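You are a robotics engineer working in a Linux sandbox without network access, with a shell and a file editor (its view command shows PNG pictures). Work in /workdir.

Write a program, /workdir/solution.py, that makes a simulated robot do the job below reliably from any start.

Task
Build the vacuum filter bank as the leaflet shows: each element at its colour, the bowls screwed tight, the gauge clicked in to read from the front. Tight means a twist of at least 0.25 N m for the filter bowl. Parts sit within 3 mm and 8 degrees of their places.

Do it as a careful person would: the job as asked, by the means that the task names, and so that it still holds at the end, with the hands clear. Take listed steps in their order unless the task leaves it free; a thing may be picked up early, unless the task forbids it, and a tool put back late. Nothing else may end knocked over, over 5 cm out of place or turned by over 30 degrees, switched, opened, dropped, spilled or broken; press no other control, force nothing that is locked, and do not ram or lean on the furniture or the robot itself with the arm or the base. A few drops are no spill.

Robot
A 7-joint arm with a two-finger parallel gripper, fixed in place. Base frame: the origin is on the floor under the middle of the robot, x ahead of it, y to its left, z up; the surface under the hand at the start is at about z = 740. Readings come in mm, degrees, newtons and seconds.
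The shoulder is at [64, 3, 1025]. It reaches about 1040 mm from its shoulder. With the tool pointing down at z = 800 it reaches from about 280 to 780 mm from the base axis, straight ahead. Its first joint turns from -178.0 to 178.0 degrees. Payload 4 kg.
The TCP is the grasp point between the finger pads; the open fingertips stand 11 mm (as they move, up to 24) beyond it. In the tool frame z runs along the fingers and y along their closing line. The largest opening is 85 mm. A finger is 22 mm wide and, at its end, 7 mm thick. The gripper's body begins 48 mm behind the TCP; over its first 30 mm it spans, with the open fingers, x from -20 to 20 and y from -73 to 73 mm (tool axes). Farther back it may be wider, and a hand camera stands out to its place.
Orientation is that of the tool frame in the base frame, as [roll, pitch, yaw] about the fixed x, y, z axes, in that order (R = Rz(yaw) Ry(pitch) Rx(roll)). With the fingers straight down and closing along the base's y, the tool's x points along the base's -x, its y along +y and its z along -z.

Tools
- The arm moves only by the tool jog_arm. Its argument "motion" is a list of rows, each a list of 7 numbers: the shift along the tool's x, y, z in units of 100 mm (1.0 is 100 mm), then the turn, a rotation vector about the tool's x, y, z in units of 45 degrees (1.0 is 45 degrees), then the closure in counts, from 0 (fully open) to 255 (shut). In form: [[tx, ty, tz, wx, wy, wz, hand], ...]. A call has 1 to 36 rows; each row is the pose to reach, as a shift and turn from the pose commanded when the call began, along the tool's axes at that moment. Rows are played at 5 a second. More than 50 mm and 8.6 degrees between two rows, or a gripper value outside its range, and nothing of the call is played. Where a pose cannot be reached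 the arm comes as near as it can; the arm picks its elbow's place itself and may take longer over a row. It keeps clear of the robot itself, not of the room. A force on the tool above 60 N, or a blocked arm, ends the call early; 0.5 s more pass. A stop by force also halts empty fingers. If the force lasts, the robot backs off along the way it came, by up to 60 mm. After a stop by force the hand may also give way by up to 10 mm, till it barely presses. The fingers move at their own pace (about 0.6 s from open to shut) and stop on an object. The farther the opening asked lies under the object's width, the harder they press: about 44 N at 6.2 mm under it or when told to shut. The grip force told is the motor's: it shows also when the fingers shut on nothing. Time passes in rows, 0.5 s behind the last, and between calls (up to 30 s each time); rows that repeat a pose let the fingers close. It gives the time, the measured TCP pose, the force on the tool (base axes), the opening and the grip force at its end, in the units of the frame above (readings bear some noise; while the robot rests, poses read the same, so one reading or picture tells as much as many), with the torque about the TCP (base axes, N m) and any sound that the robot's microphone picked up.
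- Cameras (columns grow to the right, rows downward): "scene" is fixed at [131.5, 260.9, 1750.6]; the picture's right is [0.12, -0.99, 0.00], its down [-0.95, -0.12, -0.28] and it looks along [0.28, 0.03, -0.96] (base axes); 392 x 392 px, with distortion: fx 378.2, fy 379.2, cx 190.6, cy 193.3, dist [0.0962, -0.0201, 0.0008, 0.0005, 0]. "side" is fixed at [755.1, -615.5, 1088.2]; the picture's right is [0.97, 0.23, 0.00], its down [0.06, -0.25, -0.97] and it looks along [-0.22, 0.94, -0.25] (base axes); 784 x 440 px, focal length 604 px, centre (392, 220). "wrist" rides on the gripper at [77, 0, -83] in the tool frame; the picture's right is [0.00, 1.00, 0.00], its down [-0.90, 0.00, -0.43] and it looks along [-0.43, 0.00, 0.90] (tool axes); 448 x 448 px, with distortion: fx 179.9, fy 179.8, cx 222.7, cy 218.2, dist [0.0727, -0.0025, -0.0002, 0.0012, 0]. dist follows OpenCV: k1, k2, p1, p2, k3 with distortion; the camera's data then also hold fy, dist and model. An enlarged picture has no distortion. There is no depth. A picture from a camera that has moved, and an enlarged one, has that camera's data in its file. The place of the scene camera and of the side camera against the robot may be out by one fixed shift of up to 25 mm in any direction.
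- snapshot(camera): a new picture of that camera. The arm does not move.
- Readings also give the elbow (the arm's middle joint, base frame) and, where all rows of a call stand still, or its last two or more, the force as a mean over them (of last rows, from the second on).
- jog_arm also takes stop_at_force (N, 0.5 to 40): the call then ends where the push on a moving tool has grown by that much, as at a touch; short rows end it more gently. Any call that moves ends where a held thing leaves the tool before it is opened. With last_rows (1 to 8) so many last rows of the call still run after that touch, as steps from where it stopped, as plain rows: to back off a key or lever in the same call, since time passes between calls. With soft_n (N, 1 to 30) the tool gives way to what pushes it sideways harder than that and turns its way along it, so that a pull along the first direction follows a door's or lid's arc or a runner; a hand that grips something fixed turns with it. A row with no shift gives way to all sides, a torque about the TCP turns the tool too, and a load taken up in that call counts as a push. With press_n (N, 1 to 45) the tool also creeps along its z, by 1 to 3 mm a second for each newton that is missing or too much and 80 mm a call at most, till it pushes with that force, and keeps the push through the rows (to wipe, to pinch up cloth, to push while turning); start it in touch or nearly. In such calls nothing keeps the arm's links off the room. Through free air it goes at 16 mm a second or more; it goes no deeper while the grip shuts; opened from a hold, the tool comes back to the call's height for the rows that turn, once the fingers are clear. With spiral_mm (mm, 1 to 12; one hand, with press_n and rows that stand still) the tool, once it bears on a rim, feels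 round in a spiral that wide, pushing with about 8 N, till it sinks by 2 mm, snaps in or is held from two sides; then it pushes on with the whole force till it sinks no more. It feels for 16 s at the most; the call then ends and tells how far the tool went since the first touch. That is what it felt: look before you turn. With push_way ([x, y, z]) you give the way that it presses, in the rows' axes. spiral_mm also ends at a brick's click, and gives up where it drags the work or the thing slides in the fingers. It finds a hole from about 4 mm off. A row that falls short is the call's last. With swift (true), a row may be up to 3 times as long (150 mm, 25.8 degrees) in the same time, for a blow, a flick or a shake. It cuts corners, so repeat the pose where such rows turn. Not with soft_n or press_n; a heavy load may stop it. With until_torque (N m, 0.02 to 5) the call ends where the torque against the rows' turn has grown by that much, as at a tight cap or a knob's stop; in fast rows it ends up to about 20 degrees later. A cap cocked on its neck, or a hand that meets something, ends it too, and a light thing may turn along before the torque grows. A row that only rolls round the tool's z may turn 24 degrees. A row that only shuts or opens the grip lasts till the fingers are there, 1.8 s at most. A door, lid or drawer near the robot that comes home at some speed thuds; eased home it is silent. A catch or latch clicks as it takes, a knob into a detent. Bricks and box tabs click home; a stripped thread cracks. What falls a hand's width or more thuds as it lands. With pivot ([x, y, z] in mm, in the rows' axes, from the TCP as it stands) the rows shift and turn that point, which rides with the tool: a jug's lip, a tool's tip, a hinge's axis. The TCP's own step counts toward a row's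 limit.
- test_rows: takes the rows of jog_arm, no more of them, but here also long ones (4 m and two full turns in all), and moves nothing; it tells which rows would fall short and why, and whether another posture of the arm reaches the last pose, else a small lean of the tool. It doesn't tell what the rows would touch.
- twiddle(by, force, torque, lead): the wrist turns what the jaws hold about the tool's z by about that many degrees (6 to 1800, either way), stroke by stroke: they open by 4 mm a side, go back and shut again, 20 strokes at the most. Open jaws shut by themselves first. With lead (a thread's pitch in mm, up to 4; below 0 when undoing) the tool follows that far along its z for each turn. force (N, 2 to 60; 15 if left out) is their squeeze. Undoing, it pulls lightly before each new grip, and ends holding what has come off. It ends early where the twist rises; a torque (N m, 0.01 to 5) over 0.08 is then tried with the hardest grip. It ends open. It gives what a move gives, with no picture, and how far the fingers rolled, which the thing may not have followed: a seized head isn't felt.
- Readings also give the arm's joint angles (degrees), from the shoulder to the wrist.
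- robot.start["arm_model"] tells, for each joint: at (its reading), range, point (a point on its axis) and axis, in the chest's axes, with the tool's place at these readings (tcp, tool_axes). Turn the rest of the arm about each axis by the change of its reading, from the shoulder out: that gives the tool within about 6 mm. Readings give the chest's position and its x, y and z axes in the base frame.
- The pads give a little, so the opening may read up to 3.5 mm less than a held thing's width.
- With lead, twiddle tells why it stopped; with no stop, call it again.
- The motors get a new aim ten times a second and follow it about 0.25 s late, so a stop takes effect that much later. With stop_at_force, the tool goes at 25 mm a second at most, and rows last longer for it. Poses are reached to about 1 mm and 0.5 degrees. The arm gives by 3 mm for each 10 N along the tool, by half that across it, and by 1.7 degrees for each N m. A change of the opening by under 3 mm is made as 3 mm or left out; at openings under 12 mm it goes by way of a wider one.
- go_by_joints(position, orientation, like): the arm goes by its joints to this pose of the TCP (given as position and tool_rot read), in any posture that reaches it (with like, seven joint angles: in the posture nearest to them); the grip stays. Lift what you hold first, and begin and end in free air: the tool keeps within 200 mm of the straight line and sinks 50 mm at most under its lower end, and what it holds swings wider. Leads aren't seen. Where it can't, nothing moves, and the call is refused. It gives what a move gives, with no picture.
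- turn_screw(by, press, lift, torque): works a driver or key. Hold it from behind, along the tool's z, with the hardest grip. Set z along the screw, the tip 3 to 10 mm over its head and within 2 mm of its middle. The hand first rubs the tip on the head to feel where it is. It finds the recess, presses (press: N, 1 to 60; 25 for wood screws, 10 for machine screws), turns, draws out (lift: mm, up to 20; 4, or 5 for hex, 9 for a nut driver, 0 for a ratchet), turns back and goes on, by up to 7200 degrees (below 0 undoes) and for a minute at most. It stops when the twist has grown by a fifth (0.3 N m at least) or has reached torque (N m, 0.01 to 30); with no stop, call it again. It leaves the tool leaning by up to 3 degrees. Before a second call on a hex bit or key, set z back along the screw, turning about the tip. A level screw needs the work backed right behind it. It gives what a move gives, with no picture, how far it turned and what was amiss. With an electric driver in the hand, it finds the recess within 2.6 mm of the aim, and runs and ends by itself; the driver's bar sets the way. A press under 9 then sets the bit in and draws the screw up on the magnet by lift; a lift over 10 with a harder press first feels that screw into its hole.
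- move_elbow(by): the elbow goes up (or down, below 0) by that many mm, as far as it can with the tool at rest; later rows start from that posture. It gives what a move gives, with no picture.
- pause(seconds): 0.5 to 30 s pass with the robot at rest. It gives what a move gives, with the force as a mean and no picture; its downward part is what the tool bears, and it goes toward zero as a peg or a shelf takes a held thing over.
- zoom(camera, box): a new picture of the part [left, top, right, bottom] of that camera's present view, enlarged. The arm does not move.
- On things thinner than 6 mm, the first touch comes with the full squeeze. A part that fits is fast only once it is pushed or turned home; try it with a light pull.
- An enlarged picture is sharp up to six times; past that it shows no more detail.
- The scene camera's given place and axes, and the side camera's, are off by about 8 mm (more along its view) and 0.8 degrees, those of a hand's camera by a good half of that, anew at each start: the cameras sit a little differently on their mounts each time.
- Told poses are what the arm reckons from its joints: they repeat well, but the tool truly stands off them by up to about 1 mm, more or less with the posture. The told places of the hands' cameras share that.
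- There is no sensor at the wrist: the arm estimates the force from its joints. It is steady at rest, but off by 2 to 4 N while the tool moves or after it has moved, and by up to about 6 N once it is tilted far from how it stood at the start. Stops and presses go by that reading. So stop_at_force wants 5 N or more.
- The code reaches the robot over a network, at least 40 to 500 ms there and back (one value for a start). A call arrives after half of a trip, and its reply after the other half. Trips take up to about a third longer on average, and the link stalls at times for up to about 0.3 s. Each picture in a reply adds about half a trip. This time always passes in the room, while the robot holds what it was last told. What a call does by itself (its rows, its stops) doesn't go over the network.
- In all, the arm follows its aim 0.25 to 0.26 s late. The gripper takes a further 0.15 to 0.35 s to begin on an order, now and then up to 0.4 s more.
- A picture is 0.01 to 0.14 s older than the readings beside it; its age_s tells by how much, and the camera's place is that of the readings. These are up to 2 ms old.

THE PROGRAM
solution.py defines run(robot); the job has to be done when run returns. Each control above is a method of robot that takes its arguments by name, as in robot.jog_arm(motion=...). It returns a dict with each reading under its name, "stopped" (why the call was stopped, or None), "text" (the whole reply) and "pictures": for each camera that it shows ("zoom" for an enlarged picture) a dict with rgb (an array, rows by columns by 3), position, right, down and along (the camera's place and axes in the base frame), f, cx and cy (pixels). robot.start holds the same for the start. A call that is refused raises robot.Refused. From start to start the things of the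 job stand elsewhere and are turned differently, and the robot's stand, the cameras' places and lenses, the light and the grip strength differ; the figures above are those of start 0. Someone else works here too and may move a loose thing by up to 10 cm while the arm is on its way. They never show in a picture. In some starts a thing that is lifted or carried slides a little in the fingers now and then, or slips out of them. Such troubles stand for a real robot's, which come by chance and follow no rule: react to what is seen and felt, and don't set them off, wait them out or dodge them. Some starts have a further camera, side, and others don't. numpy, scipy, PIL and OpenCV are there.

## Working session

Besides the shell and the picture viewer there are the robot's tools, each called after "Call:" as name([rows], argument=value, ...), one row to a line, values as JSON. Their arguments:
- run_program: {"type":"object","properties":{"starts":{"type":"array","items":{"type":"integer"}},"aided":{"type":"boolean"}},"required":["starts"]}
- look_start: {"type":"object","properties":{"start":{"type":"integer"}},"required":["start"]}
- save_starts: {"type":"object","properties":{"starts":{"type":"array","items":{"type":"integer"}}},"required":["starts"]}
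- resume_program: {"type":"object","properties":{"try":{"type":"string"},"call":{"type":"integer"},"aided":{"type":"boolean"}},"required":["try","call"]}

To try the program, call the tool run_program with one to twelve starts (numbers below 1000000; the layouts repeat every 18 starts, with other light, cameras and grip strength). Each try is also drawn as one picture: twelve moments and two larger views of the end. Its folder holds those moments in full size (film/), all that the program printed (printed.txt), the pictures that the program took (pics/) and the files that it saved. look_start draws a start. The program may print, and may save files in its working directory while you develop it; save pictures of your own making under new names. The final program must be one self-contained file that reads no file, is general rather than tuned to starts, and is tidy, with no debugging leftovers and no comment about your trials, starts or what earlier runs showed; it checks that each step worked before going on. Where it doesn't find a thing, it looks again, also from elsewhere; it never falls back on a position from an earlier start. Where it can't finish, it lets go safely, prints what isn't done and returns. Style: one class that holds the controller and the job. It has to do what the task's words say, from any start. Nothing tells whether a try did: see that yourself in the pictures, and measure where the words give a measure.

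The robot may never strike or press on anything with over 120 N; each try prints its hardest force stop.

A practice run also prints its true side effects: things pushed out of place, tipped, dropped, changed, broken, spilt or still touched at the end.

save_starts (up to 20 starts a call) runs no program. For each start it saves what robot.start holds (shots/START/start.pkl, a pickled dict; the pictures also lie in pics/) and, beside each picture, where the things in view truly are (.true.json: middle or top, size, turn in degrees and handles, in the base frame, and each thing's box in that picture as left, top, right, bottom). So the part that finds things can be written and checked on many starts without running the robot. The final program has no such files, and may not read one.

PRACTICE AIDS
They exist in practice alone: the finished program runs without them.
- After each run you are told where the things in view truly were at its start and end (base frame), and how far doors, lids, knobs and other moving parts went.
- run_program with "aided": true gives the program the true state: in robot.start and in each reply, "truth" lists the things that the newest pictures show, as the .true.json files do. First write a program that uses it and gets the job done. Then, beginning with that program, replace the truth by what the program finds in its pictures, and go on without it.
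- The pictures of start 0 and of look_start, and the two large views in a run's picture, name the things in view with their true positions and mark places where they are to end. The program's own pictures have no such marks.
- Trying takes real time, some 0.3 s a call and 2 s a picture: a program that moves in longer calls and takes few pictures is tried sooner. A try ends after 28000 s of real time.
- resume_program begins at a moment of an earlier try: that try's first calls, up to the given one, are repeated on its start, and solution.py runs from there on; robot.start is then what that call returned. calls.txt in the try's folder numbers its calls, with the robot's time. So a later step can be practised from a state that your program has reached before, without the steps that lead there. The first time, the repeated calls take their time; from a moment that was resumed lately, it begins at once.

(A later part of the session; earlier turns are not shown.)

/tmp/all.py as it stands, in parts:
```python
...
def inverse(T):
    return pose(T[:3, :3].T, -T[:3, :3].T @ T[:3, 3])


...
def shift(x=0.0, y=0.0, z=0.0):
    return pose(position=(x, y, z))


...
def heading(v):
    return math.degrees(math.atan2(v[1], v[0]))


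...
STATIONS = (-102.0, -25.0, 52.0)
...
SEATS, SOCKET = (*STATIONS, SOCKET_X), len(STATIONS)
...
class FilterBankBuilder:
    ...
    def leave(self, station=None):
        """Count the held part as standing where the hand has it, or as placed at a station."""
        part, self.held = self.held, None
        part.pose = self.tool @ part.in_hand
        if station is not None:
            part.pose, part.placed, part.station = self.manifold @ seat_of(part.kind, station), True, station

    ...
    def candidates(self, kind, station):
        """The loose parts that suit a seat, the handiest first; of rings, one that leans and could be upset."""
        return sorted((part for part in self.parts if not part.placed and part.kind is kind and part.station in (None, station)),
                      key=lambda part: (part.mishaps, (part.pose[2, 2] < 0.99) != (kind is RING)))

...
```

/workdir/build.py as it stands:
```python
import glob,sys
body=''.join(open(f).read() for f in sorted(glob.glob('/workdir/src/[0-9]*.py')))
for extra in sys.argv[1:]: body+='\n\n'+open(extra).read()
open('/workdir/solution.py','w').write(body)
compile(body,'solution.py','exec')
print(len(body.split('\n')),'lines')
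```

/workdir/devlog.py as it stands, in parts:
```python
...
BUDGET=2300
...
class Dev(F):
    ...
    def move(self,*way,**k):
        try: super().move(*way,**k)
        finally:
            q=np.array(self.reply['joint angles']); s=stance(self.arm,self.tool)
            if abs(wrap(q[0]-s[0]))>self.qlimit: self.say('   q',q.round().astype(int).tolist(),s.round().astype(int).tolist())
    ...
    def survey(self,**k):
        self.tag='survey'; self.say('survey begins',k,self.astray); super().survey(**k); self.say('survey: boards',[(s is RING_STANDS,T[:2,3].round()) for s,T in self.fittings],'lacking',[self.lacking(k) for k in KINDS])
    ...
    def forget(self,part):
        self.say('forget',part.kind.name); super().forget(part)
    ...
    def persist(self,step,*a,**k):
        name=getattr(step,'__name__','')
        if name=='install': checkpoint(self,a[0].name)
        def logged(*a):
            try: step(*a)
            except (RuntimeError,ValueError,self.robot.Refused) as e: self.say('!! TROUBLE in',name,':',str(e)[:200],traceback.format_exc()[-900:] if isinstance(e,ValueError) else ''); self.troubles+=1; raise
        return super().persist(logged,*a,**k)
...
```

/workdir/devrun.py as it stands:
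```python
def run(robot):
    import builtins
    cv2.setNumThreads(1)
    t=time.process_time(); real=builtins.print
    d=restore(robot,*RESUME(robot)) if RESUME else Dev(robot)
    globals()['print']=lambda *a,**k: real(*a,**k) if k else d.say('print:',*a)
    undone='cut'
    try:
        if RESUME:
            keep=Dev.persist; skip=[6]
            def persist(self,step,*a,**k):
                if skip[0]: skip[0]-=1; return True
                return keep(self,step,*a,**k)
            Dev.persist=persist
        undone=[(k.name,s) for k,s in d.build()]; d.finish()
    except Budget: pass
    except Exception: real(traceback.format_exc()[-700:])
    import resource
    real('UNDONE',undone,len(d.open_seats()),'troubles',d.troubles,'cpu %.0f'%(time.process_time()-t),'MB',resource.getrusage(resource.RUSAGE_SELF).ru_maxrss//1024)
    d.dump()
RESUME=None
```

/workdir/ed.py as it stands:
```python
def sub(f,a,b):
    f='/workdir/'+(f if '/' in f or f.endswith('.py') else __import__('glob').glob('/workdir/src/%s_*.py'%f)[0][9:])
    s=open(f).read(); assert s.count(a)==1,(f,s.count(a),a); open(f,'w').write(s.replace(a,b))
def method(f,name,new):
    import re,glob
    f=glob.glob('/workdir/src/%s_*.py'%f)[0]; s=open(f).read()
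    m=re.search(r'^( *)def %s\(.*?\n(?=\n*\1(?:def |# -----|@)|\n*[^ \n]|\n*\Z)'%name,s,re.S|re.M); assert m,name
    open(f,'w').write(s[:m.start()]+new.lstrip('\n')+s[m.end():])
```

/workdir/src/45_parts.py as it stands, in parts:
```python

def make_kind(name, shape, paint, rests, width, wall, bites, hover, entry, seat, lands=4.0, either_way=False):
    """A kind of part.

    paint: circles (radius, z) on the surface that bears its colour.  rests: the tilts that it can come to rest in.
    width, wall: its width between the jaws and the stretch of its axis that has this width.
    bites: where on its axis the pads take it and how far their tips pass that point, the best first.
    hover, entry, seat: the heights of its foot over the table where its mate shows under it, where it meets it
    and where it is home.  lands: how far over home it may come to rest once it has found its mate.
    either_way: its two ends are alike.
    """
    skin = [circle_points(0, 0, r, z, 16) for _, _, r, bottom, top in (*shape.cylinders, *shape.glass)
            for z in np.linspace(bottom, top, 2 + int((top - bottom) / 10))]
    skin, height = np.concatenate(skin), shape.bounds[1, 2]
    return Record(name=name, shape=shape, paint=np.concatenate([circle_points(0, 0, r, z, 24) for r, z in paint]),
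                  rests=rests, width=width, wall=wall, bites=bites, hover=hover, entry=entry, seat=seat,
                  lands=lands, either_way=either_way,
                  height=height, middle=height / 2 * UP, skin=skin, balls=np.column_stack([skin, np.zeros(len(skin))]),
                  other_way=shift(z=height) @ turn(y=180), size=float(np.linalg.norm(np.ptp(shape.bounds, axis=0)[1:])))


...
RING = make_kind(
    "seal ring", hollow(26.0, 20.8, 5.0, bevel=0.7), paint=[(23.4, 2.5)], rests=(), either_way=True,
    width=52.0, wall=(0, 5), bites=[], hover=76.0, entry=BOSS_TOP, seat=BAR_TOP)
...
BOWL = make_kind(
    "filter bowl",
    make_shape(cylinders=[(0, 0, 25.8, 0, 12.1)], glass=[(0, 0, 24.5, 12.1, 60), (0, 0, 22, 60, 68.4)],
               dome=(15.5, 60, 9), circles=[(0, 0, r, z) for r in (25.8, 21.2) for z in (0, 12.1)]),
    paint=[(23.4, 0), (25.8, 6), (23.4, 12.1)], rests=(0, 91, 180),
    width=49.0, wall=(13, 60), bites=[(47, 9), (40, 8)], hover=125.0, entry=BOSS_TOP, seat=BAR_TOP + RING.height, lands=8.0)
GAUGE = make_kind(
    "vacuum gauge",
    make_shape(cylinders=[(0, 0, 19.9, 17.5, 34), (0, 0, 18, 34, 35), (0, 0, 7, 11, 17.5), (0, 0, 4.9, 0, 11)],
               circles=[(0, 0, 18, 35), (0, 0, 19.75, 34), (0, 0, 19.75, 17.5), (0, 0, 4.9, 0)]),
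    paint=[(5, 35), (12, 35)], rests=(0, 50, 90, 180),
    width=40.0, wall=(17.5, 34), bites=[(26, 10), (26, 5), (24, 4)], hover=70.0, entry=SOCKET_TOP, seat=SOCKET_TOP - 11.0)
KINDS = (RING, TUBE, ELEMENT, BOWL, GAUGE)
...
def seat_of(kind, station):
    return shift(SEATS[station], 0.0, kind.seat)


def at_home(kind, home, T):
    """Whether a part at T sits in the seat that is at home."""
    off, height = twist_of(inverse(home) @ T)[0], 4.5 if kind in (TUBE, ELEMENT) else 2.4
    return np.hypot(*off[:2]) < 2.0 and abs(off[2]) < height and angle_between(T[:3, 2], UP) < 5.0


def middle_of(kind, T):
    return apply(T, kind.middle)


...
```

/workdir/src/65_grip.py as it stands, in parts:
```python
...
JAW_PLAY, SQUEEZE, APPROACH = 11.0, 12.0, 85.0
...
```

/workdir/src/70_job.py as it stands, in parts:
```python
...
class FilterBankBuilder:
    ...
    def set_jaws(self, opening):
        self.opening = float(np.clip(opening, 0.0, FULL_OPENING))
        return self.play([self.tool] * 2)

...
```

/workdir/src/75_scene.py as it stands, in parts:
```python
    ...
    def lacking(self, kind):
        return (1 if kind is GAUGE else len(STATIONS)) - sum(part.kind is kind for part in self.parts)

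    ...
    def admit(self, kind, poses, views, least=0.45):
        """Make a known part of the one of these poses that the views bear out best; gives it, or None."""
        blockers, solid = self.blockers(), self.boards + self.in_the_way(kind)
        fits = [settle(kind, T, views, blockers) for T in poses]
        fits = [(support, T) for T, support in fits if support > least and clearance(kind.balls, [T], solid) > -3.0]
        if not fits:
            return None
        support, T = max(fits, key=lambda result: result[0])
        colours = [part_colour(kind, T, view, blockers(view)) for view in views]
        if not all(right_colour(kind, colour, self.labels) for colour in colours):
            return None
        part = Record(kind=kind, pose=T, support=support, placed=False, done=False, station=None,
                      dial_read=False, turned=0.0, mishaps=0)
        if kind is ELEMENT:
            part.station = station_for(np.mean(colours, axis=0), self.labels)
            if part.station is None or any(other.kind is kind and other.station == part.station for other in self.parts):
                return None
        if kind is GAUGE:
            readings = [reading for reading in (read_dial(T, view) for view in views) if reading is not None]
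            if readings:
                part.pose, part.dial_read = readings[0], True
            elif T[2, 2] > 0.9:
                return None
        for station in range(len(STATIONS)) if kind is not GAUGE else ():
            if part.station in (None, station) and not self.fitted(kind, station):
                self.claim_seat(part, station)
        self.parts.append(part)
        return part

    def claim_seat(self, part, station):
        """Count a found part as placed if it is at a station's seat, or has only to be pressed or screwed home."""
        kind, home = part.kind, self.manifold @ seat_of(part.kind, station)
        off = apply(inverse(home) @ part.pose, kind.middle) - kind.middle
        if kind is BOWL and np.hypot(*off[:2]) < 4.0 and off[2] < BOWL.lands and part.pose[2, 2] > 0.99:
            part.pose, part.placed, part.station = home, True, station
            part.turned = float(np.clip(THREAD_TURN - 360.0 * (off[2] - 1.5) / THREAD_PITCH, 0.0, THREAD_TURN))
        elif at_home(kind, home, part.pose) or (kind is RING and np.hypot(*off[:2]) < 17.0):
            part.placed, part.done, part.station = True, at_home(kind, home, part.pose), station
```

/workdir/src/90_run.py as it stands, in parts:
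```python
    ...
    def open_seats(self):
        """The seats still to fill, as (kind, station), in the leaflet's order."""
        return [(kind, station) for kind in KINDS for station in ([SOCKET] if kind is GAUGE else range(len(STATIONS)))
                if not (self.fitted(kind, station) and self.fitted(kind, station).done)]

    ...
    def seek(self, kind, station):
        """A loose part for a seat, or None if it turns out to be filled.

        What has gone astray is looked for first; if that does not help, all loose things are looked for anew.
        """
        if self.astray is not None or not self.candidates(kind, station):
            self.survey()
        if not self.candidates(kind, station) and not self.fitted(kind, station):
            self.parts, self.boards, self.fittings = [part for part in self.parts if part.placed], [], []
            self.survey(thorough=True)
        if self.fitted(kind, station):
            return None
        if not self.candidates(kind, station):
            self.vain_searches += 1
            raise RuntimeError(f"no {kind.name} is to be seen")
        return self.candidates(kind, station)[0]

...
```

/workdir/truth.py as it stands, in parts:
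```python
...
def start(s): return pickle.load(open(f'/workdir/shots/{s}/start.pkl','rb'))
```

```bash
cd /workdir && grep -n "== install filter bowl\|== install vac" runs/049_start66/log.txt runs/049_start65/log.txt runs/049_start74/log.txt | cut -c1-120; ./lg 049_start65 0 2400 190 | tail -32; head -5 runs/049_start49/calls.txt | cut -c1-150; sed -n 292,296p runs/049_start49/calls.txt | cut -c1-100
```

```text
runs/049_start66/log.txt:165:[ 779 c347 #99] == install filter bowl 0
runs/049_start66/log.txt:183:[ 904 c392 #102] == install filter bowl 1
runs/049_start66/log.txt:201:[1032 c437 #105] == install filter bowl 2
runs/049_start66/log.txt:219:[1149 c480 #108] == install vacuum gauge 3
runs/049_start65/log.txt:152:[ 758 c286 #93] == install filter bowl 0
runs/049_start65/log.txt:171:[ 889 c330 #96] == install filter bowl 1
runs/049_start65/log.txt:189:[1012 c372 #99] == install filter bowl 2
runs/049_start65/log.txt:207:[1143 c416 #102] == install vacuum gauge 3
runs/049_start65/log.txt:215:[1166 c425 #104] == install vacuum gauge 3
runs/049_start65/log.txt:226:[1194 c434 #107] == install vacuum gauge 3
runs/049_start65/log.txt:236:[1215 c441 #110] == install vacuum gauge 3
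runs/049_start65/log.txt:246:[1243 c450 #113] == install vacuum gauge 3
runs/049_start65/log.txt:256:[1264 c457 #116] == install vacuum gauge 3
runs/049_start65/log.txt:266:[1284 c464 #119] == install vacuum gauge 3
runs/049_start65/log.txt:276:[1312 c473 #122] == install vacuum gauge 3
runs/049_start74/log.txt:131:[ 655 c270 #81] == install filter bowl 0
runs/049_start74/log.txt:149:[ 780 c314 #84] == install filter bowl 1
runs/049_start74/log.txt:167:[ 900 c357 #87] == install filter bowl 2
runs/049_start74/log.txt:195:[1077 c422 #95] == install vacuum gauge 3
[1257 c456 #116] NO GRIP vacuum gauge 0.9s
[1257 c456 #116] make_way vacuum gauge
[1257 c456 #116] forget vacuum gauge
[1257 c456 #116] !! TROUBLE in install : no way to take the vacuum gauge 
[1264 c457 #116] == install vacuum gauge 3
[1264 c457 #116] survey begins {} [ 424.27652527 -269.87009143  740.        ]
[1277 c462 #118]    q [34, 37, 62, 124, -15, 32, -3] [-30, 376, 862, -23, -9, -7]
[1277 c463 #119] examine vacuum gauge [ 424. -269.  764.] -> ([424.3, -270.1, 764.8], 'tilt', 179.7, 0.86, None, False, False)
[1277 c463 #119] survey: boards [(True, array([448., 321.])), (False, array([ 440., -299.]))] lacking [0, 0, 0, 0, 0]
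[1277 c463 #119] NO GRIP vacuum gauge 1.0s
[1277 c463 #119] make_way vacuum gauge
[1277 c463 #119] forget vacuum gauge
[1277 c463 #119] !! TROUBLE in install : no way to take the vacuum gauge 
[1284 c464 #119] == install vacuum gauge 3
[1284 c464 #119] survey begins {} [ 424.26140793 -270.08836868  740.        ]
[1284 c464 #119] unfold
[1306 c472 #122] examine vacuum gauge [ 424. -270.  761.] -> ([424.4, -269.9, 764.5], 'tilt', 179.8, 0.85, None, False, False)
[1306 c472 #122] survey: boards [(True, array([448., 321.])), (False, array([ 440., -299.]))] lacking [0, 0, 0, 0, 0]
[1306 c472 #122] NO GRIP vacuum gauge 1.0s
[1306 c472 #122] make_way vacuum gauge
[1306 c472 #122] forget vacuum gauge
[1306 c472 #122] !! TROUBLE in install : no way to take the vacuum gauge 
[1312 c473 #122] == install vacuum gauge 3
[1312 c473 #122] survey begins {} [ 424.37413144 -269.91107997  740.        ]
[1325 c478 #124]    q [26, 32, 50, 123, 1, 30, -20] [-29, 376, 860, -23, -9, -7]
[1325 c479 #125] examine vacuum gauge [ 424. -270.  761.] -> ([424.2, -270.1, 764.6], 'tilt', 179.9, 0.86, None, False, False)
[1325 c479 #125] survey: boards [(True, array([448., 321.])), (False, array([ 440., -299.]))] lacking [0, 0, 0, 0, 0]
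[1325 c479 #125] NO GRIP vacuum gauge 1.0s
[1325 c479 #125] make_way vacuum gauge
[1325 c479 #125] forget vacuum gauge
[1325 c479 #125] !! TROUBLE in install : no way to take the vacuum gauge 
[1335 c481 #125]    q [40, 13, 61, 108, 15, 60, -24] [-29, 376, 1020, -23, -9, -7]
1 2.0 s jog_arm
2 6.8 s go_by_joints
3 8.4 s jog_arm
4 8.7 s snapshot
5 31.3 s jog_arm
292 738.3 s jog_arm
293 738.6 s zoom
294 744.8 s jog_arm
295 745.0 s zoom
296 750.2 s jog_arm
```

```bash
cd /workdir && cat > devres.py <<'EOF'
def RESUME(robot):
    global BUDGET
    t=robot.start['time']
    def B(d):
        keep=Dev.lower
        def lower(self,tool):
            Dev.lower=keep
            self.move(shift(z=30.0)@tool,step=8.0); self.set_jaws(60.0); self.opening=BOWL.width-SQUEEZE
            part=self.held; self.leave(); self.forget(part); self.around=60.0; raise RuntimeError('dropped')
        Dev.lower=lower
    if abs(t-738.6)<2: BUDGET=1000; return '049_start49',293,None,None
    if abs(t-1032)<2: BUDGET=1500; return '049_start66',437,None,B
    if abs(t-1166)<2: BUDGET=1700; return '049_start65',425,None,None
EOF
python3 build.py devlog.py devrun.py devres.py && python3 -c "import solution"
```

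```text
2254 lines
```

Call:
resume_program(try="049_start49", call=293)

```text
start 49: the program ran to its end; ended at 1001 s after 92 calls; force stops 0; side effects: bank bowl2 is still touched; picture: runs/050_start49/film.png
truly, at the start (base frame, mm): filter manifold middle [485.0, 427.0, 770.0], turned -47.0 degrees; seal ring middle [125.0, 627.0, 760.0], turned 135.0 degrees; core tube middle [146.0, 537.0, 773.0], turned -110.0 degrees; white filter element middle [342.0, 622.0, 769.0], turned -122.0 degrees; seal ring middle [185.0, 567.0, 760.0], turned 135.0 degrees; core tube middle [219.0, 609.0, 773.0], turned -111.0 degrees; yellow filter element middle [206.0, 749.0, 769.0], turned 52.0 degrees; seal ring middle [245.0, 507.0, 760.0], turned 135.0 degrees; core tube middle [303.0, 356.0, 765.0], turned -17.0 degrees; green filter element middle [289.0, 670.0, 769.0], turned 135.0 degrees; filter bowl middle [637.0, 261.0, 782.0], turned 137.0 degrees; filter bowl middle [698.0, 203.0, 782.0], turned 137.0 degrees; filter bowl middle [760.0, 144.0, 782.0], turned 137.0 degrees; vacuum gauge middle [649.0, 153.0, 765.0], turned -146.0 degrees
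truly, at the end (base frame, mm): filter manifold middle [485.0, 427.0, 770.0], turned -47.0 degrees; seal ring middle [416.0, 501.0, 772.0], turned -74.0 degrees; core tube middle [469.0, 445.0, 810.0], turned 98.0 degrees; white filter element middle [415.0, 502.0, 806.0], turned 108.0 degrees; seal ring middle [468.0, 445.0, 772.0], turned 150.0 degrees; core tube middle [416.0, 501.0, 810.0], turned 128.0 degrees; yellow filter element middle [468.0, 445.0, 806.0], turned -49.0 degrees; seal ring middle [521.0, 389.0, 772.0], turned -93.0 degrees; core tube middle [521.0, 389.0, 810.0], turned 94.0 degrees; green filter element middle [521.0, 389.0, 806.0], turned -124.0 degrees; filter bowl middle [637.0, 261.0, 782.0], turned 137.0 degrees; filter bowl middle [416.0, 501.0, 809.0], turned 64.0 degrees; filter bowl middle [469.0, 445.0, 812.0], turned 172.0 degrees; vacuum gauge middle [649.0, 153.0, 765.0], turned -146.0 degrees; leaflet middle [684.0, 596.0, 873.0], turned -49.0 degrees; parts board middle [232.0, 614.0, 750.0], turned -45.0 degrees
UNDONE cut 3 troubles 0 cpu 11 MB 121
```

Call:
resume_program(try="049_start66", call=437)

```text
start 66: the program ran to its end; ended at 1507 s after 132 calls; force stops 0; side effects: none; picture: runs/051_start66/film.png
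truly, at the start (base frame, mm): filter manifold middle [421.0, 290.0, 770.0], turned -38.0 degrees; seal ring middle [90.0, 521.0, 760.0], turned 135.0 degrees; core tube middle [413.0, 706.0, 765.0], turned 149.0 degrees; white filter element middle [281.0, 516.0, 769.0], turned 69.0 degrees; seal ring middle [150.0, 461.0, 760.0], turned 135.0 degrees; core tube middle [224.0, 486.0, 773.0], turned 131.0 degrees; yellow filter element middle [158.0, 640.0, 769.0], turned 160.0 degrees; seal ring middle [210.0, 401.0, 760.0], turned 135.0 degrees; core tube middle [425.0, 496.0, 765.0], turned -120.0 degrees; green filter element middle [253.0, 564.0, 769.0], turned 135.0 degrees; filter bowl middle [614.0, 168.0, 782.0], turned 135.0 degrees; filter bowl middle [674.0, 108.0, 782.0], turned 135.0 degrees; filter bowl middle [734.0, 48.0, 782.0], turned 135.0 degrees; vacuum gauge middle [600.0, 34.0, 768.0], turned -45.0 degrees; parts board middle [197.0, 508.0, 750.0], turned -45.0 degrees
truly, at the end (base frame, mm): filter manifold middle [421.0, 290.0, 770.0], turned -38.0 degrees; seal ring middle [341.0, 351.0, 772.0], turned 53.0 degrees; core tube middle [463.0, 257.0, 810.0], turned 4.0 degrees; white filter element middle [341.0, 353.0, 806.0], turned -116.0 degrees; seal ring middle [403.0, 305.0, 772.0], turned -79.0 degrees; core tube middle [402.0, 304.0, 810.0], turned -26.0 degrees; yellow filter element middle [402.0, 304.0, 806.0], turned -5.0 degrees; seal ring middle [462.0, 257.0, 772.0], turned -101.0 degrees; core tube middle [341.0, 352.0, 810.0], turned 127.0 degrees; green filter element middle [462.0, 257.0, 806.0], turned -112.0 degrees; filter bowl middle [463.0, 257.0, 809.0], turned -88.0 degrees; filter bowl middle [341.0,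 352.0, 809.0], turned 61.0 degrees; filter bowl middle [402.0, 304.0, 809.0], turned 44.0 degrees; vacuum gauge middle [600.0, 34.0, 768.0], turned -45.0 degrees; parts board middle [196.0, 508.0, 750.0], turned -45.0 degrees; leaflet middle [632.0, 562.0, 873.0], turned -43.0 degrees
UNDONE cut 2 troubles 3 cpu 149 MB 149
```

Call:
resume_program(try="049_start65", call=425)

```text
start 65: the program ran to its end; ended at 1353 s after 72 calls; force stops 0; side effects: none; picture: runs/052_start65/film.png
truly, at the start (base frame, mm): filter manifold middle [479.0, -3.0, 770.0], turned -89.0 degrees; seal ring middle [382.0, 405.0, 760.0], turned 90.0 degrees; core tube middle [290.0, 297.0, 765.0], turned -68.0 degrees; white filter element middle [533.0, 265.0, 769.0], turned -103.0 degrees; seal ring middle [382.0, 320.0, 760.0], turned 90.0 degrees; core tube middle [483.0, 351.0, 773.0], turned -33.0 degrees; yellow filter element middle [536.0, 374.0, 769.0], turned -161.0 degrees; seal ring middle [382.0, 235.0, 760.0], turned 90.0 degrees; core tube middle [483.0, 259.0, 773.0], turned -172.0 degrees; green filter element middle [528.0, 320.0, 769.0], turned 90.0 degrees; filter bowl middle [494.0, -214.0, 782.0], turned 91.0 degrees; filter bowl middle [495.0, -299.0, 782.0], turned 91.0 degrees; filter bowl middle [496.0, -384.0, 782.0], turned 91.0 degrees; vacuum gauge middle [390.0, -301.0, 768.0], turned -89.0 degrees; parts board middle [448.0, 320.0, 750.0], turned -90.0 degrees; leaflet middle [770.0, 37.0, 873.0], turned -93.0 degrees
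truly, at the end (base frame, mm): filter manifold middle [476.0, -3.0, 770.0], turned -88.0 degrees; seal ring middle [473.0, 98.0, 772.0], turned -132.0 degrees; core tube middle [477.0, -56.0, 810.0], turned 29.0 degrees; white filter element middle [473.0, 98.0, 806.0], turned 117.0 degrees; seal ring middle [476.0, 21.0, 772.0], turned -105.0 degrees; core tube middle [473.0, 98.0, 810.0], turned -180.0 degrees; yellow filter element middle [475.0, 20.0, 806.0], turned -7.0 degrees; seal ring middle [477.0, -56.0, 772.0], turned -132.0 degrees; core tube middle [476.0, 21.0, 810.0], turned 39.0 degrees; green filter element middle [478.0, -56.0, 806.0], turned -179.0 degrees; filter bowl middle [478.0, -56.0, 809.0], turned -114.0 degrees; filter bowl middle [473.0, 98.0, 809.0], turned 10.0 degrees; filter bowl middle [475.0, 21.0, 809.0], turned -5.0 degrees; vacuum gauge middle [480.0, -119.0, 791.0], turned -88.0 degrees; parts board middle [440.0, -300.0, 751.0], turned -89.0 degrees; leaflet middle [770.0, 37.0, 873.0], turned -93.0 degrees
UNDONE [] 0 troubles 3 cpu 30 MB 122
```

```bash
cd /workdir && head -16 runs/050_start49/log.txt | cut -c1-170; echo; cut -c1-190 runs/051_start66/log.txt | grep -v "^\[.*twist by 2" | head -70; echo; cut -c1-190 runs/052_start65/log.txt
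```

```text
[ 738 c293 #-1] == install filter bowl 0
[ 738 c293 #-1] grip filter bowl at [699. 203. 748.] stance [18, 670, 807, 0, 0, -7] lean 0 w 49.0 True 0.1s
[ 745 c295 #0] confirm 0.55 [0.3, 0.1, -0.0]
[ 754 c299 #1] ref moved 0.46 [0.41, 0.16, -0.03] w 48.9 27.7
[ 763 c302 #2] hold 0.42 foot moved [-0.07, -0.0, 9.18] y 0.01 swing [0.0, -0.0, 0.0] w 48.3 27.5
[ 763 c302 #2] track 0.93 [-0.0, 0.3, 0.4] [0.0, 0.0, 0.0]
[ 766 c304 #3] hold 0.46 foot moved [0.0, 0.01, 0.02] y 0.02 swing [0.0, 0.0, -0.0] w 48.3 28.2
[ 766 c304 #3] track 0.93 [-0.2, -0.1, -0.2] [0.0, 0.0, -0.0]
[ 775 c307 #3]    ! [416.7, 500.6, 854.4] F [-0.5, -0.5, -0.6] w 48.3 stopped in row 6: TOUCH
[ 775 c308 #4] hold 0.43 foot moved [-0.04, 0.1, 5.12] y 0.12 swing [-0.0, 0.0, -0.0] w 48.3 28.5
[ 775 c308 #4] lower filter bowl calls 4 at [0.0, -0.6, -11.8]
[ 794 c314 #4] twist by 280 step 8 -> 280.3 False T0 0.00 p [416.5, 500.2, 838.1] rot [-180.0, -0.2, -85.3] F [-2.7, -4.0, 9.1] T [0.27, 0.21, 0.27] w 48.3 27.9 q [51, 52
[ 814 c320 #4] twist by 280 step 8 -> 280.0 False T0 -0.01 p [416.6, 500.5, 830.2] rot [-180.0, -0.2, -85.5] F [-2.9, -5.2, 9.4] T [0.29, -0.08, 0.14] w 49.2 27.3 q [48, 
[ 834 c326 #4] twist by 280 step 8 -> 279.9 False T0 0.14 p [416.5, 500.1, 829.3] rot [-179.8, 0.0, -85.1] F [-1.9, -6.7, 9.5] T [0.32, -0.21, 0.09] w 48.9 27.6 q [43, 56
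[ 848 c331 #4] twist by 140 step 8 -> 139.9 False T0 0.05 p [416.7, 501.7, 828.9] rot [-179.8, -0.1, 54.4] F [0.8, -5.0, 9.1] T [0.2, 0.1, -0.07] w 49.2 28.1 q [34, 63, -
[ 859 c332 #4] twist by 100 step 3 -> 99.8 False T0 -0.07 p [416.8, 500.8, 827.8] rot [-179.8, -0.1, -45.4] F [1.5, -5.8, 8.6] T [0.19, 0.2, 0.21] w 49.2 27.6 q [42, 56, 

[1032 c437 #-1] == install filter bowl 2
[1032 c437 #-1] grip filter bowl at [615. 168. 748.] stance [17, 580, 807, 0, 0, 3] lean 0 w 49.0 True 0.1s
[1037 c439 #0] confirm 0.71 [-0.2, 0.2, 0.0]
[1046 c443 #1] ref moved 0.63 [-0.49, 0.25, 0.03] w 49.2 30.4
[1055 c446 #2] hold 0.63 foot moved [0.0, -0.08, -0.26] y -0.05 swing [0.0, 0.0, -0.0] w 49.2 29.8
[1055 c446 #2] track 0.9 [0.0, -0.6, -0.0] [0.0, 0.0, 0.0]
[1060 c448 #2] forget filter bowl
[1060 c448 #2] !! TROUBLE in install : dropped 
[1060 c448 #2] print: trouble: dropped
[1063 c450 #2] == install filter bowl 2
[1063 c450 #2] survey begins {} [462.94605511 257.15334085 740.        ]
[1068 c451 #2]    q [-24, 32, -87, 102, 39, 72, -39] [33, 396, 1017, 0, -8, 0]
[1074 c453 #3]    q [-61, 56, -97, 136, 40, 58, -28] [23, 191, 879, 22, 5, 12]
[1074 c454 #4] unfold
[1087 c458 #5] examine filter bowl [261. 143. 764.] -> None
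[1103 c462 #7] examine filter bowl [301. 104. 766.] -> None
[1112 c466 #9] examine filter bowl [497. 222. 795.] -> None
[1126 c470 #11] examine filter bowl [462. 257. 804.] -> ([462.7, 256.9, 810.2], 'tilt', 0.2, 0.52, 2, True, False)
[1126 c470 #11] survey: boards [(True, array([197., 509.])), (False, array([636.,  70.]))] lacking [0, 0, 0, 0, 0]
[1126 c470 #11] == install filter bowl 2
[1135 c472 #12] track 0.92 [0.2, 0.3, -0.2] [-0.0, 0.0, 0.0]
[1146 c478 #12] twist by 88 step 8 -> 87.7 False T0 -0.13 p [463.2, 257.3, 835.9] rot [179.9, 0.1, 85.0] F [-1.0, 2.1, 9.8] T [-0.39, 0.27, -0.24] w 48.8 30.1 q [12, 42, -33, 96, 28, 51, 29]
[1158 c479 #12] twist by 100 step 3 -> 99.9 False T0 -0.24 p [463.0, 257.2, 835.5] rot [-179.9, 0.0, -14.9] F [-1.0, 2.8, 8.0] T [-0.65, 0.14, -0.06] w 48.8 29.5 q [29, 37, -5, 97, 4, 46, -5
[1164 c480 #12] twist by 92 step 3 -> 92.7 False T0 -0.06 p [463.0, 257.2, 834.8] rot [-180.0, 0.2, -107.6] F [-1.6, 4.9, 9.4] T [-0.89, 0.16, -0.01] w 48.8 29.9 q [46, 38, 21, 98, -18, 48, 
[1180 c485 #12] twist by 100 step 3 -> 99.6 False T0 -0.05 p [463.1, 257.4, 831.4] rot [-179.9, 0.1, 72.9] F [-3.4, 5.1, 10.0] T [-0.56, 0.18, 0.02] w 49.2 29.9 q [-1, 53, -60, 96, 51, 63, -
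[1188 c486 #12] twist by 100 step 3 -> 100.1 False T0 0.02 p [463.3, 256.9, 830.7] rot [180.0, -0.1, -27.2] F [-1.7, 4.4, 8.7] T [-0.5, 0.13, -0.09] w 49.2 29.8 q [12, 42, -33, 96, 28, 50, -
[1194 c487 #12] twist by 80 step 3 -> 80.5 False T0 -0.09 p [463.1, 256.9, 830.2] rot [-180.0, -0.1, -107.7] F [-1.2, 2.4, 8.2] T [-0.16, 0.06, 0.04] w 49.2 29.4 q [27, 38, -8, 97, 7, 46, -1
[1205 c492 #12]    ! [462.7, 257.2, 830.6] F [1.6, 4.6, 1.8] w 49.2 stopped in row 5: the torque grew by the amount asked; the commanded pose is now the measured one
[1205 c492 #12] twist by 100 step 3 -> 12.9 True T0 -0.29 p [462.7, 257.2, 830.6] rot [179.9, 0.1, 159.6] F [1.6, 4.6, 1.8] T [-0.52, 0.14, -0.08] w 49.2 30.0 q [-6, 68, -82, 96, 69, 80, 73]
[1216 c495 #12] twist by 100 step 3 -> 99.7 False T0 -0.05 p [463.1, 257.4, 830.2] rot [-180.0, 0.0, 59.9] F [-0.6, 1.9, 10.4] T [-0.39, 0.01, -0.1] w 49.2 30.1 q [-2, 54, -62, 96, 53, 64, -
[1224 c496 #12] twist by 100 step 3 -> 100.0 False T0 -0.10 p [463.0, 257.1, 829.4] rot [-179.8, -0.3, -40.1] F [-3.3, 2.6, 8.7] T [-0.3, -0.3, 0.1] w 49.2 30.3 q [11, 43, -35, 97, 30, 50, -
[1230 c497 #12] twist by 67 step 3 -> 67.4 False T0 0.10 p [462.9, 257.0, 828.8] rot [-179.7, 0.1, -107.5] F [0.5, 2.0, 7.1] T [-0.48, 0.12, -0.24] w 49.2 29.8 q [23, 38, -14, 97, 13, 46, -1
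[1250 c502 #12] twist by 100 step 3 -> 100.2 False T0 -0.14 p [463.1, 257.5, 830.9] rot [180.0, 0.0, 72.2] F [-1.6, 2.4, 10.5] T [-0.54, 0.21, -0.21] w 48.8 29.5 q [-5, 63, -75, 96, 64, 74, 
[1259 c503 #12]    ! [463.4, 257.0, 830.2] F [-0.7, 3.3, 3.1] w 48.8 stopped in row 26: the torque grew by the amount asked; the commanded pose is now the measured one
[1259 c503 #12] twist by 100 step 3 -> 71.0 True T0 -0.21 p [463.4, 257.0, 830.2] rot [180.0, 0.0, 1.2] F [-0.7, 3.3, 3.1] T [0.12, -0.24, 0.0] w 48.8 29.4 q [-1, 53, -59, 96, 51, 62, -73]
[1268 c506 #12]    ! [462.8, 257.8, 829.7] F [-0.4, 1.1, 1.9] w 48.4 stopped in row 27: the torque grew by the amount asked; the commanded pose is now the measured one
[1268 c506 #12] twist by 100 step 3 -> 76.7 True T0 -0.06 p [462.8, 257.8, 829.7] rot [-179.7, -0.1, -75.5] F [-0.4, 1.1, 1.9] T [0.12, -0.64, -0.11] w 48.4 29.7 q [9, 44, -38, 97, 33, 51, -
[1268 c506 #12] screwed False 1981
[1272 c508 #12] forget filter bowl
[1272 c508 #12] !! TROUBLE in install : the filter bowl is not home 
[1272 c508 #12] print: trouble: the filter bowl is not home
[1272 c508 #12] == install filter bowl 2
[1272 c508 #12] survey begins {} [463.1265741  257.01375957 740.        ]
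[1276 c509 #12]    q [-24, 32, -87, 102, 38, 72, -39] [33, 395, 1017, 0, -8, -1]
[1282 c511 #13]    q [-61, 55, -96, 136, 39, 57, -26] [23, 191, 878, 22, 5, 13]
[1282 c512 #14] unfold
[1295 c516 #15] examine filter bowl [261. 143. 764.] -> None
[1311 c520 #17] examine filter bowl [301. 104. 765.] -> None
[1321 c524 #19] examine filter bowl [497. 220. 790.] -> None
[1352 c534 #24] examine filter bowl [240. 162. 764.] -> None
[1370 c538 #26] examine filter bowl [289. 114. 765.] -> None
[1379 c542 #28] examine filter bowl [ 92. 520. 782.] -> None
[1391 c543 #28]    q [2, 31, -53, 124, -1, 32, 21] [63, 348, 878, 23, -9, 6]
[1391 c544 #29] unfold
[1401 c548 #30] examine filter bowl [209. 403. 778.] -> None
[1427 c552 #32] examine filter bowl [153. 466. 778.] -> None
[1448 c553 #32]    q [-16, 32, -60, 121, 5, 36, 13] [48, 362, 898, 23, -10, 7]
[1448 c554 #33] unfold
[1458 c558 #34] examine filter bowl [320. 358. 797.] -> None
[1475 c562 #36] examine filter bowl [522. 222. 795.] -> None

[1166 c425 #-1] == install vacuum gauge 3
[1166 c425 #-1] survey begins {} [ 390.22214592 -299.2338488   740.        ]
[1168 c426 #-1]    q [-106, 33, -96, 104, 38, 75, -41] [-42, 367, 1030, 0, -8, 0]
[1168 c427 #0] unfold
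[1188 c433 #2] examine vacuum gauge [ 422. -270.  764.] -> ([424.5, -269.9, 764.6], 'tilt', 179.8, 0.85, None, False, False)
[1188 c433 #2] survey: boards [(True, array([448., 321.])), (False, array([ 440., -299.]))] lacking [0, 0, 0, 0, 0]
[1188 c433 #2] grip vacuum gauge at [ 424. -270.  782.] stance [-36, 460, 774, -20, 22, 42] lean 150 w 40.0 False 3.6s
[1200 c435 #3] confirm 0.79 [0.4, 0.3, 0.0]
[1210 c439 #4] ref moved 0.47 [-0.24, -0.72, 0.12] w 39.5 38.4
[1213 c440 #4] set_down vacuum gauge
[1219 c442 #5] hold 0.47 foot moved [0.0, 0.02, -0.34] y 0.01 swing [0.0, -0.0, -0.0] w 39.5 37.7
[1228 c445 #5]    ! [465.7, -327.2, 777.6] F [0.9, 1.2, 1.4] w 39.5 stopped in row 10: TOUCH
[1233 c447 #5] forget vacuum gauge
[1242 c451 #7] examine vacuum gauge [ 470. -319.  768.] -> ([473.5, -320.8, 768.5], 'tilt', 91.5, 0.75, None, False, False)
[1242 c451 #7] grip vacuum gauge at [ 465. -336.  769.] stance [-36, 521, 779, -31, -3, 96] lean 60 w 40.0 False 0.2s
[1251 c453 #8] confirm 0.87 [0.2, 1.1, -0.0]
[1261 c457 #9] ref moved 0.56 [0.54, 0.24, -0.36] w 39.5 37.5
[1264 c458 #9] set_down vacuum gauge
[1270 c460 #10] hold 0.59 foot moved [-0.0, 0.05, 0.91] y 0.18 swing [-125.4, 0.7, 72.8] w 39.5 37.8
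[1280 c463 #10]    ! [464.8, -329.6, 782.2] F [1.7, 0.8, 0.1] w 39.5 stopped in row 11: TOUCH
[1284 c465 #10] forget vacuum gauge
[1293 c469 #12] examine vacuum gauge [ 470. -319.  766.] -> ([470.6, -319.2, 765.5], 'tilt', 0.0, 0.83, None, False, -86.2)
[1293 c469 #12] grip vacuum gauge at [ 471. -319.  748.] stance [-38, 520, 787, 0, 0, -4] lean 0 w 40.0 True 0.8s
[1301 c471 #13] confirm 0.87 [0.2, 0.1, 0.0]
[1311 c475 #14] ref moved 0.66 [0.07, -0.11, 0.28] w 39.5 37.7
[1318 c478 #15] hold 0.63 foot moved [0.0, 0.13, -0.47] y 0.01 swing [0.0, 0.0, 1.0] w 39.2 37.0
[1318 c478 #15] track 0.93 [0.2, 0.8, 0.1] [-0.0, -0.0, 0.0]
[1321 c480 #16] hold 0.64 foot moved [0.0, 0.01, -0.05] y 0.02 swing [0.0, -0.0, 0.2] w 39.2 36.9
[1321 c480 #16] track 0.89 [0.5, -0.3, 0.1] [-0.0, -0.0, 0.0]
[1330 c483 #16]    ! [479.5, -119.0, 812.3] F [0.3, 0.2, 0.1] w 39.2 stopped in row 13: TOUCH
[1330 c483 #16] lower vacuum gauge calls 3 at [-0.3, -0.1, -1.3]
[1333 c484 #16]    ! [479.2, -118.5, 811.0] F [-5.2, 2.2, 19.6] w 39.2 heard: snap
[1339 c488 #17] track 0.9 [-0.1, 0.1, -0.3] [0.0, 0.0, -0.0]
[1339 c488 #17] measure vacuum gauge 3 True 0.85 [-0.1, -0.1, 1.2] [-0.3, -1.3, 0.0]
[1343 c490 #18] track 0.96 [-0.9, -1.2, -0.0] [0.0, -0.0, -0.1]
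[1343 c490 #18] measure filter bowl 0 True 0.66 [-0.0, -0.2, -1.3] [-0.3, 0.1, -0.0]
[1343 c490 #18] verify filter bowl True
[1346 c492 #19] track 0.97 [0.3, 0.4, -0.0] [0.0, -0.0, -0.0]
[1346 c492 #19] measure filter bowl 1 True 0.64 [0.1, -0.0, -0.4] [-0.3, -0.3, 0.0]
[1346 c492 #19] verify filter bowl True
[1348 c494 #20] track 0.96 [0.1, 0.2, 0.1] [0.0, -0.0, -0.0]
[1348 c494 #20] measure filter bowl 2 True 0.62 [0.1, 0.0, -0.5] [-0.2, -0.4, 0.0]
[1348 c494 #20] verify filter bowl True
[1350 c496 #21] track 0.96 [0.1, 0.1, -0.0] [0.0, -0.0, -0.0]
[1350 c496 #21] measure vacuum gauge 3 True 0.78 [-0.0, 0.0, -0.6] [-0.5, -0.5, 0.0]
[1350 c496 #21] verify vacuum gauge True
```

```bash
cd /workdir && cat > /tmp/e2.py <<'EOF'
exec(open('/workdir/ed.py').read())
sub('45','''def make_kind(name, shape, paint, rests, width, wall, bites, hover, entry, seat, lands=4.0, either_way=False):''',
'''def make_kind(name, shape, paint, rests, width, wall, bites, hover, entry, seat,
              lands=4.0, either_way=False, stations=range(len(STATIONS))):''')
sub('45','''    either_way: its two ends are alike.
''','''    either_way: its two ends are alike.  stations: the numbers of the seats that take one.
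''')
sub('45','''                  lands=lands, either_way=either_way,
''','''                  lands=lands, either_way=either_way, stations=stations,
''')
sub('45','''    paint=[(5, 35), (12, 35)], rests=(0, 50, 90, 180),''','''    paint=[(5, 35), (12, 35)], rests=(0, 50, 90, 180), stations=[SOCKET],''')
sub('75','''        return (1 if kind is GAUGE else len(STATIONS)) - sum(''','''        return len(kind.stations) - sum(''')
sub('75','''        for station in range(len(STATIONS)) if kind is not GAUGE else ():''','''        for station in kind.stations:''')
method('75','claim_seat','''    def claim_seat(self, part, station):
        """Count a found part as placed if it is at a station's seat, or has only to be pressed or screwed home."""
        kind, home = part.kind, self.manifold @ seat_of(part.kind, station)
        T = inverse(home) @ part.pose
        off = middle_of(kind, T) - kind.middle
        if kind in (BOWL, GAUGE):
            facing = kind is BOWL or abs(heading(T[:3, 0])) < 5.0
            if facing and np.hypot(*off[:2]) < 4.0 and off[2] < 9.0 and T[2, 2] > 0.99:
                part.pose, part.placed, part.station = home, True, station
        elif at_home(kind, home, part.pose) or (kind is RING and np.hypot(*off[:2]) < 17.0):
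            part.placed, part.done, part.station = True, at_home(kind, home, part.pose), station
''')
sub('90','''        return [(kind, station) for kind in KINDS for station in ([SOCKET] if kind is GAUGE else range(len(STATIONS)))
''','''        return [(kind, station) for kind in KINDS for station in kind.stations
''')
sub('90','''        if self.astray is not None or not self.candidates(kind, station):
            self.survey()
''','''        seat = middle_of(kind, self.manifold @ seat_of(kind, station))
        if self.lacking(kind) and self.astray is not None and np.linalg.norm((self.astray - seat)[:2]) < 30.0:
            self.persist(self.examine, kind, seat)
        if self.astray is not None or not self.candidates(kind, station):
            self.survey()
''')
EOF
python3 /tmp/e2.py && cat > devres.py <<'EOF'
def RESUME(robot):
    global BUDGET
    t=robot.start['time']
    def B(d,h=30.0,w=60.0):
        keep=Dev.lower
        def lower(self,tool):
            Dev.lower=keep
            self.move(shift(z=h)@tool,step=8.0); self.set_jaws(w)
            part=self.held; self.leave(); self.forget(part); self.around=w; raise RuntimeError('dropped')
        Dev.lower=lower
    if abs(t-1032)<2: BUDGET=1500; return '049_start66',437,None,B
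    if abs(t-1077)<2: BUDGET=1400; return '049_start74',422,None,lambda d: B(d,9.0,51.0)
EOF
python3 build.py devlog.py devrun.py devres.py && python3 -c "import solution"
```

```text
2259 lines
```

```bash
cd /workdir
awk 'length>120{print FILENAME":"FNR": "$0}' src/*.py | sed 's#src/##'
```

```text
30_edges.py:11:     grid = np.stack(np.meshgrid(*(np.linspace(a, b, 1 + math.ceil(abs(b - a) / spacing)) for a, b in zip(low, high))), -1)
30_edges.py:207:     by_direction = np.linalg.solve(match.normals.T @ match.normals + np.eye(2), (match.normals.T * borne) @ match.normals)
40_models.py:31: BOARD_RIM = make_shape(boxes=[((x0, y0, 0), (x1, y1, BOARD_TOP)) for (x0, y0, _), (x1, y1, _) in rectangle(-130, 130, -120, 120, 0)])
45_parts.py:34:     width=16.0, wall=(0, 50), bites=[(37, 10), (34, 4), (32, 1), (32, -2), (20, 0)], hover=80.0, entry=SPIGOT_TOP, seat=BOSS_TOP)
45_parts.py:36:     "filter element", hollow(16.15, 9.1, 42.0), paint=[(12.5, 0), (16.0, 21), (12.5, 42)], rests=(0, 18, 90), either_way=True,
45_parts.py:43:     width=49.0, wall=(13, 60), bites=[(47, 9), (40, 8)], hover=125.0, entry=BOSS_TOP, seat=BAR_TOP + RING.height, lands=8.0)
45_parts.py:49:     width=40.0, wall=(17.5, 34), bites=[(26, 10), (26, 5), (24, 4)], hover=70.0, entry=SOCKET_TOP, seat=SOCKET_TOP - 11.0)
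50_find.py:164:         attitudes = [turn(z=yaw) @ rest for yaw in np.arange(count) / count * (180 if kind.either_way and tilt == 90 else 360)]
50_find.py:263:     if angle_between(T[:3, 2], view.camera[:3, 3] - T[:3, 3]) > 65 or not unhidden(view, points[:, -1], [view.hand]).all():
60_arm.py:38:                       lines=[((11, s * (h + y), tip - 34), (11, s * (h + y), tip - 1)) for s in (-1, 1) for y in (1.5, 6.8)])
60_arm.py:75:         near = np.all(np.abs(local - shape.bounds.mean(0)) - radii[:, None] < np.ptp(shape.bounds, axis=0) / 2 + least, 1)
65_grip.py:12: # How a part may have moved between the pads: the spread of its pose, the slides, swings and tilts to try, and the doubt.
65_grip.py:14: SLIPS = (((0.02, 0.25, 3, 0.02, 0.02, 0.02), SLIDES, (0,), (0,), 0.0), ((3, 0.25, 3, 0.3, 5, 0.3), SLIDES, SWINGS, (0,), 0.1))
65_grip.py:15: RING_SLIPS = (((2, 0.25, 1, 5, 5, 5), SLIDES[:2], SWINGS, (0,), 0.0), ((2, 1, 2, 8, 8, 5), (0,), SWINGS, (-32, -16, 16, 32), 0.1))
65_grip.py:21:     lean: of the fingers from the part's axis.  slack: how far their rounded tips may seem to reach into what it rests on.
65_grip.py:43:     return [make_grip(shift(*kind.middle) @ turn(x=90) @ shift(x=aside, z=0.3 * kind.width - less - tip_reach(kind.height)),
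70_job.py:86:         """A free move along a way that ends at rest.  Fingers that come off a thing they have pressed on are no mishap."""
70_job.py:128:             points = np.concatenate([apply(shift(z=slide) @ self.held.in_hand, self.held.kind.skin) for slide in (0, 15)])
70_job.py:181:         self.play(pace([self.tool, within_reach(self.arm, shift(z=max(SAFE_Z - self.tool[2, 3], 1.0)) @ self.tool)], 35.0))
70_job.py:185:                 self.note(self.robot.go_by_joints(position=target[:3, 3].tolist(), orientation=[180.0, 0.0, float(bearing)],
70_job.py:208:         return self.view_of(self.robot.zoom(camera="wrist", box=[left, top, left + side, top + side])["pictures"]["zoom"])
70_job.py:214:         changes = np.array(list(itertools.product((0, -15, 15), (0, -12, -24, -36, 12), (0, -30, 30, -60, 60, -90, 90))))
75_scene.py:19:         """View the manifold from all round, to learn how the hand camera truly sits and what the labels' colours are."""
75_scene.py:110:             for rule, kind in itertools.product([(0.42, 7, False), (0.3, 2, False)] + [(0.45, 2, True)] * thorough, KINDS):
75_scene.py:132:         sightings = [found for view in views for found in self.sightings(kind, self.without_known(view, kind, on_fixtures))]
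75_scene.py:138:             if self.on_bench(middle) and all(np.linalg.norm((middle - other)[:2]) > 0.4 * kind.width + 8 for other in taken):
75_scene.py:183:             if part.station is None or any(other.kind is kind and other.station == part.station for other in self.parts):
80_handle.py:23:                 grip.cost += 12.0 + (grip.lean / 50) ** 2 if grip.lean < STEEPEST else 24.0 + ((grip.lean - 90) / 50) ** 2
80_handle.py:37:             if gap <= 0 or (kind is not RING and clearance(hand_balls(round(opening)), way[:1], [(kind.shape, part.pose)]) < 1):
80_handle.py:49:         gaps = [(clearance(part.kind.balls, [part.pose], [(other.kind.shape, other.pose)], 80.0), other) for other in known
80_handle.py:115:                 T = fit(kind.shape, T, [view], spread, (2.5, 1.5, 1, 0.7, 0.5), lambda _: fingers, apply(inverse(T), pads))
80_handle.py:125:         """The best tool pose that has a part at its seat on the manifold, or None; a held gauge has to face the front."""
80_handle.py:145:         gaps = np.min([shape_distance(shape, apply(inverse(T), spots + 6.0 * UP)) - radius + 20.0 * (things is self.fittings)
80_handle.py:148:         free = (np.ptp(heights, axis=1) < 0.5) & (spots[:, 2] < TABLE_Z + 10) & (np.abs(reach - 500) < 165) & (gaps > 28)
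80_handle.py:149:         costs = ((reach - 500) / 120) ** 2 + 40.0 / gaps.clip(1, 60) + np.linalg.norm(spots - part.pose[:3, 3], axis=1) / 250
80_handle.py:166:         choices = list(itertools.product(self.free_spots(part, max(kind.width, kind.height * lying) / 2), range(0, 360, 20)))
85_fit.py:19:         T = fit(MANIFOLD, self.manifold, [view], (2, 2, 1.5, 0.01, 0.01, 0.5), (4, 3, 2, 1.5, 1, 0.7, 0.6), lambda _: blockers)
85_fit.py:43:         poses = [fit(kind.shape, shift(z=rise) @ home, [view], (0.3, 0.3, 3, 2, 2, 0.01), (1.5, 1, 0.7, 0.5), lambda _: blockers)
85_fit.py:189:         tools = [shift(*home[:3, 3] + 20.0 * UP) @ turn(z=low_side + spin) @ POINT_DOWN for spin in (-90, 90, -70, 70, -110, 110)]
85_fit.py:283:         return (self.secure_ring if part.kind is RING else self.secure_bowl if part.kind is BOWL else self.secure_gauge)(part)
90_run.py:5:         return next((part for part in self.parts if part.placed and part.kind is kind and part.station == station), None)
90_run.py:14:         return sorted((part for part in self.parts if not part.placed and part.kind is kind and part.station in (None, station)),
90_run.py:40:         if part and (part.mishaps > 1 or not part.grip.direct or not any(part is p for p in self.candidates(kind, station))):
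90_run.py:119:         for step in (self.unfold, self.locate_manifold, self.calibrate_camera, self.calibrate_jaws, self.locate_leaflet):
90_run.py:139:         self.persist(lambda: self.move(within_reach(self.arm, shift(z=max(SAFE_Z - 100.0 - self.tool[2, 3], 1.0)) @ self.tool)))
```

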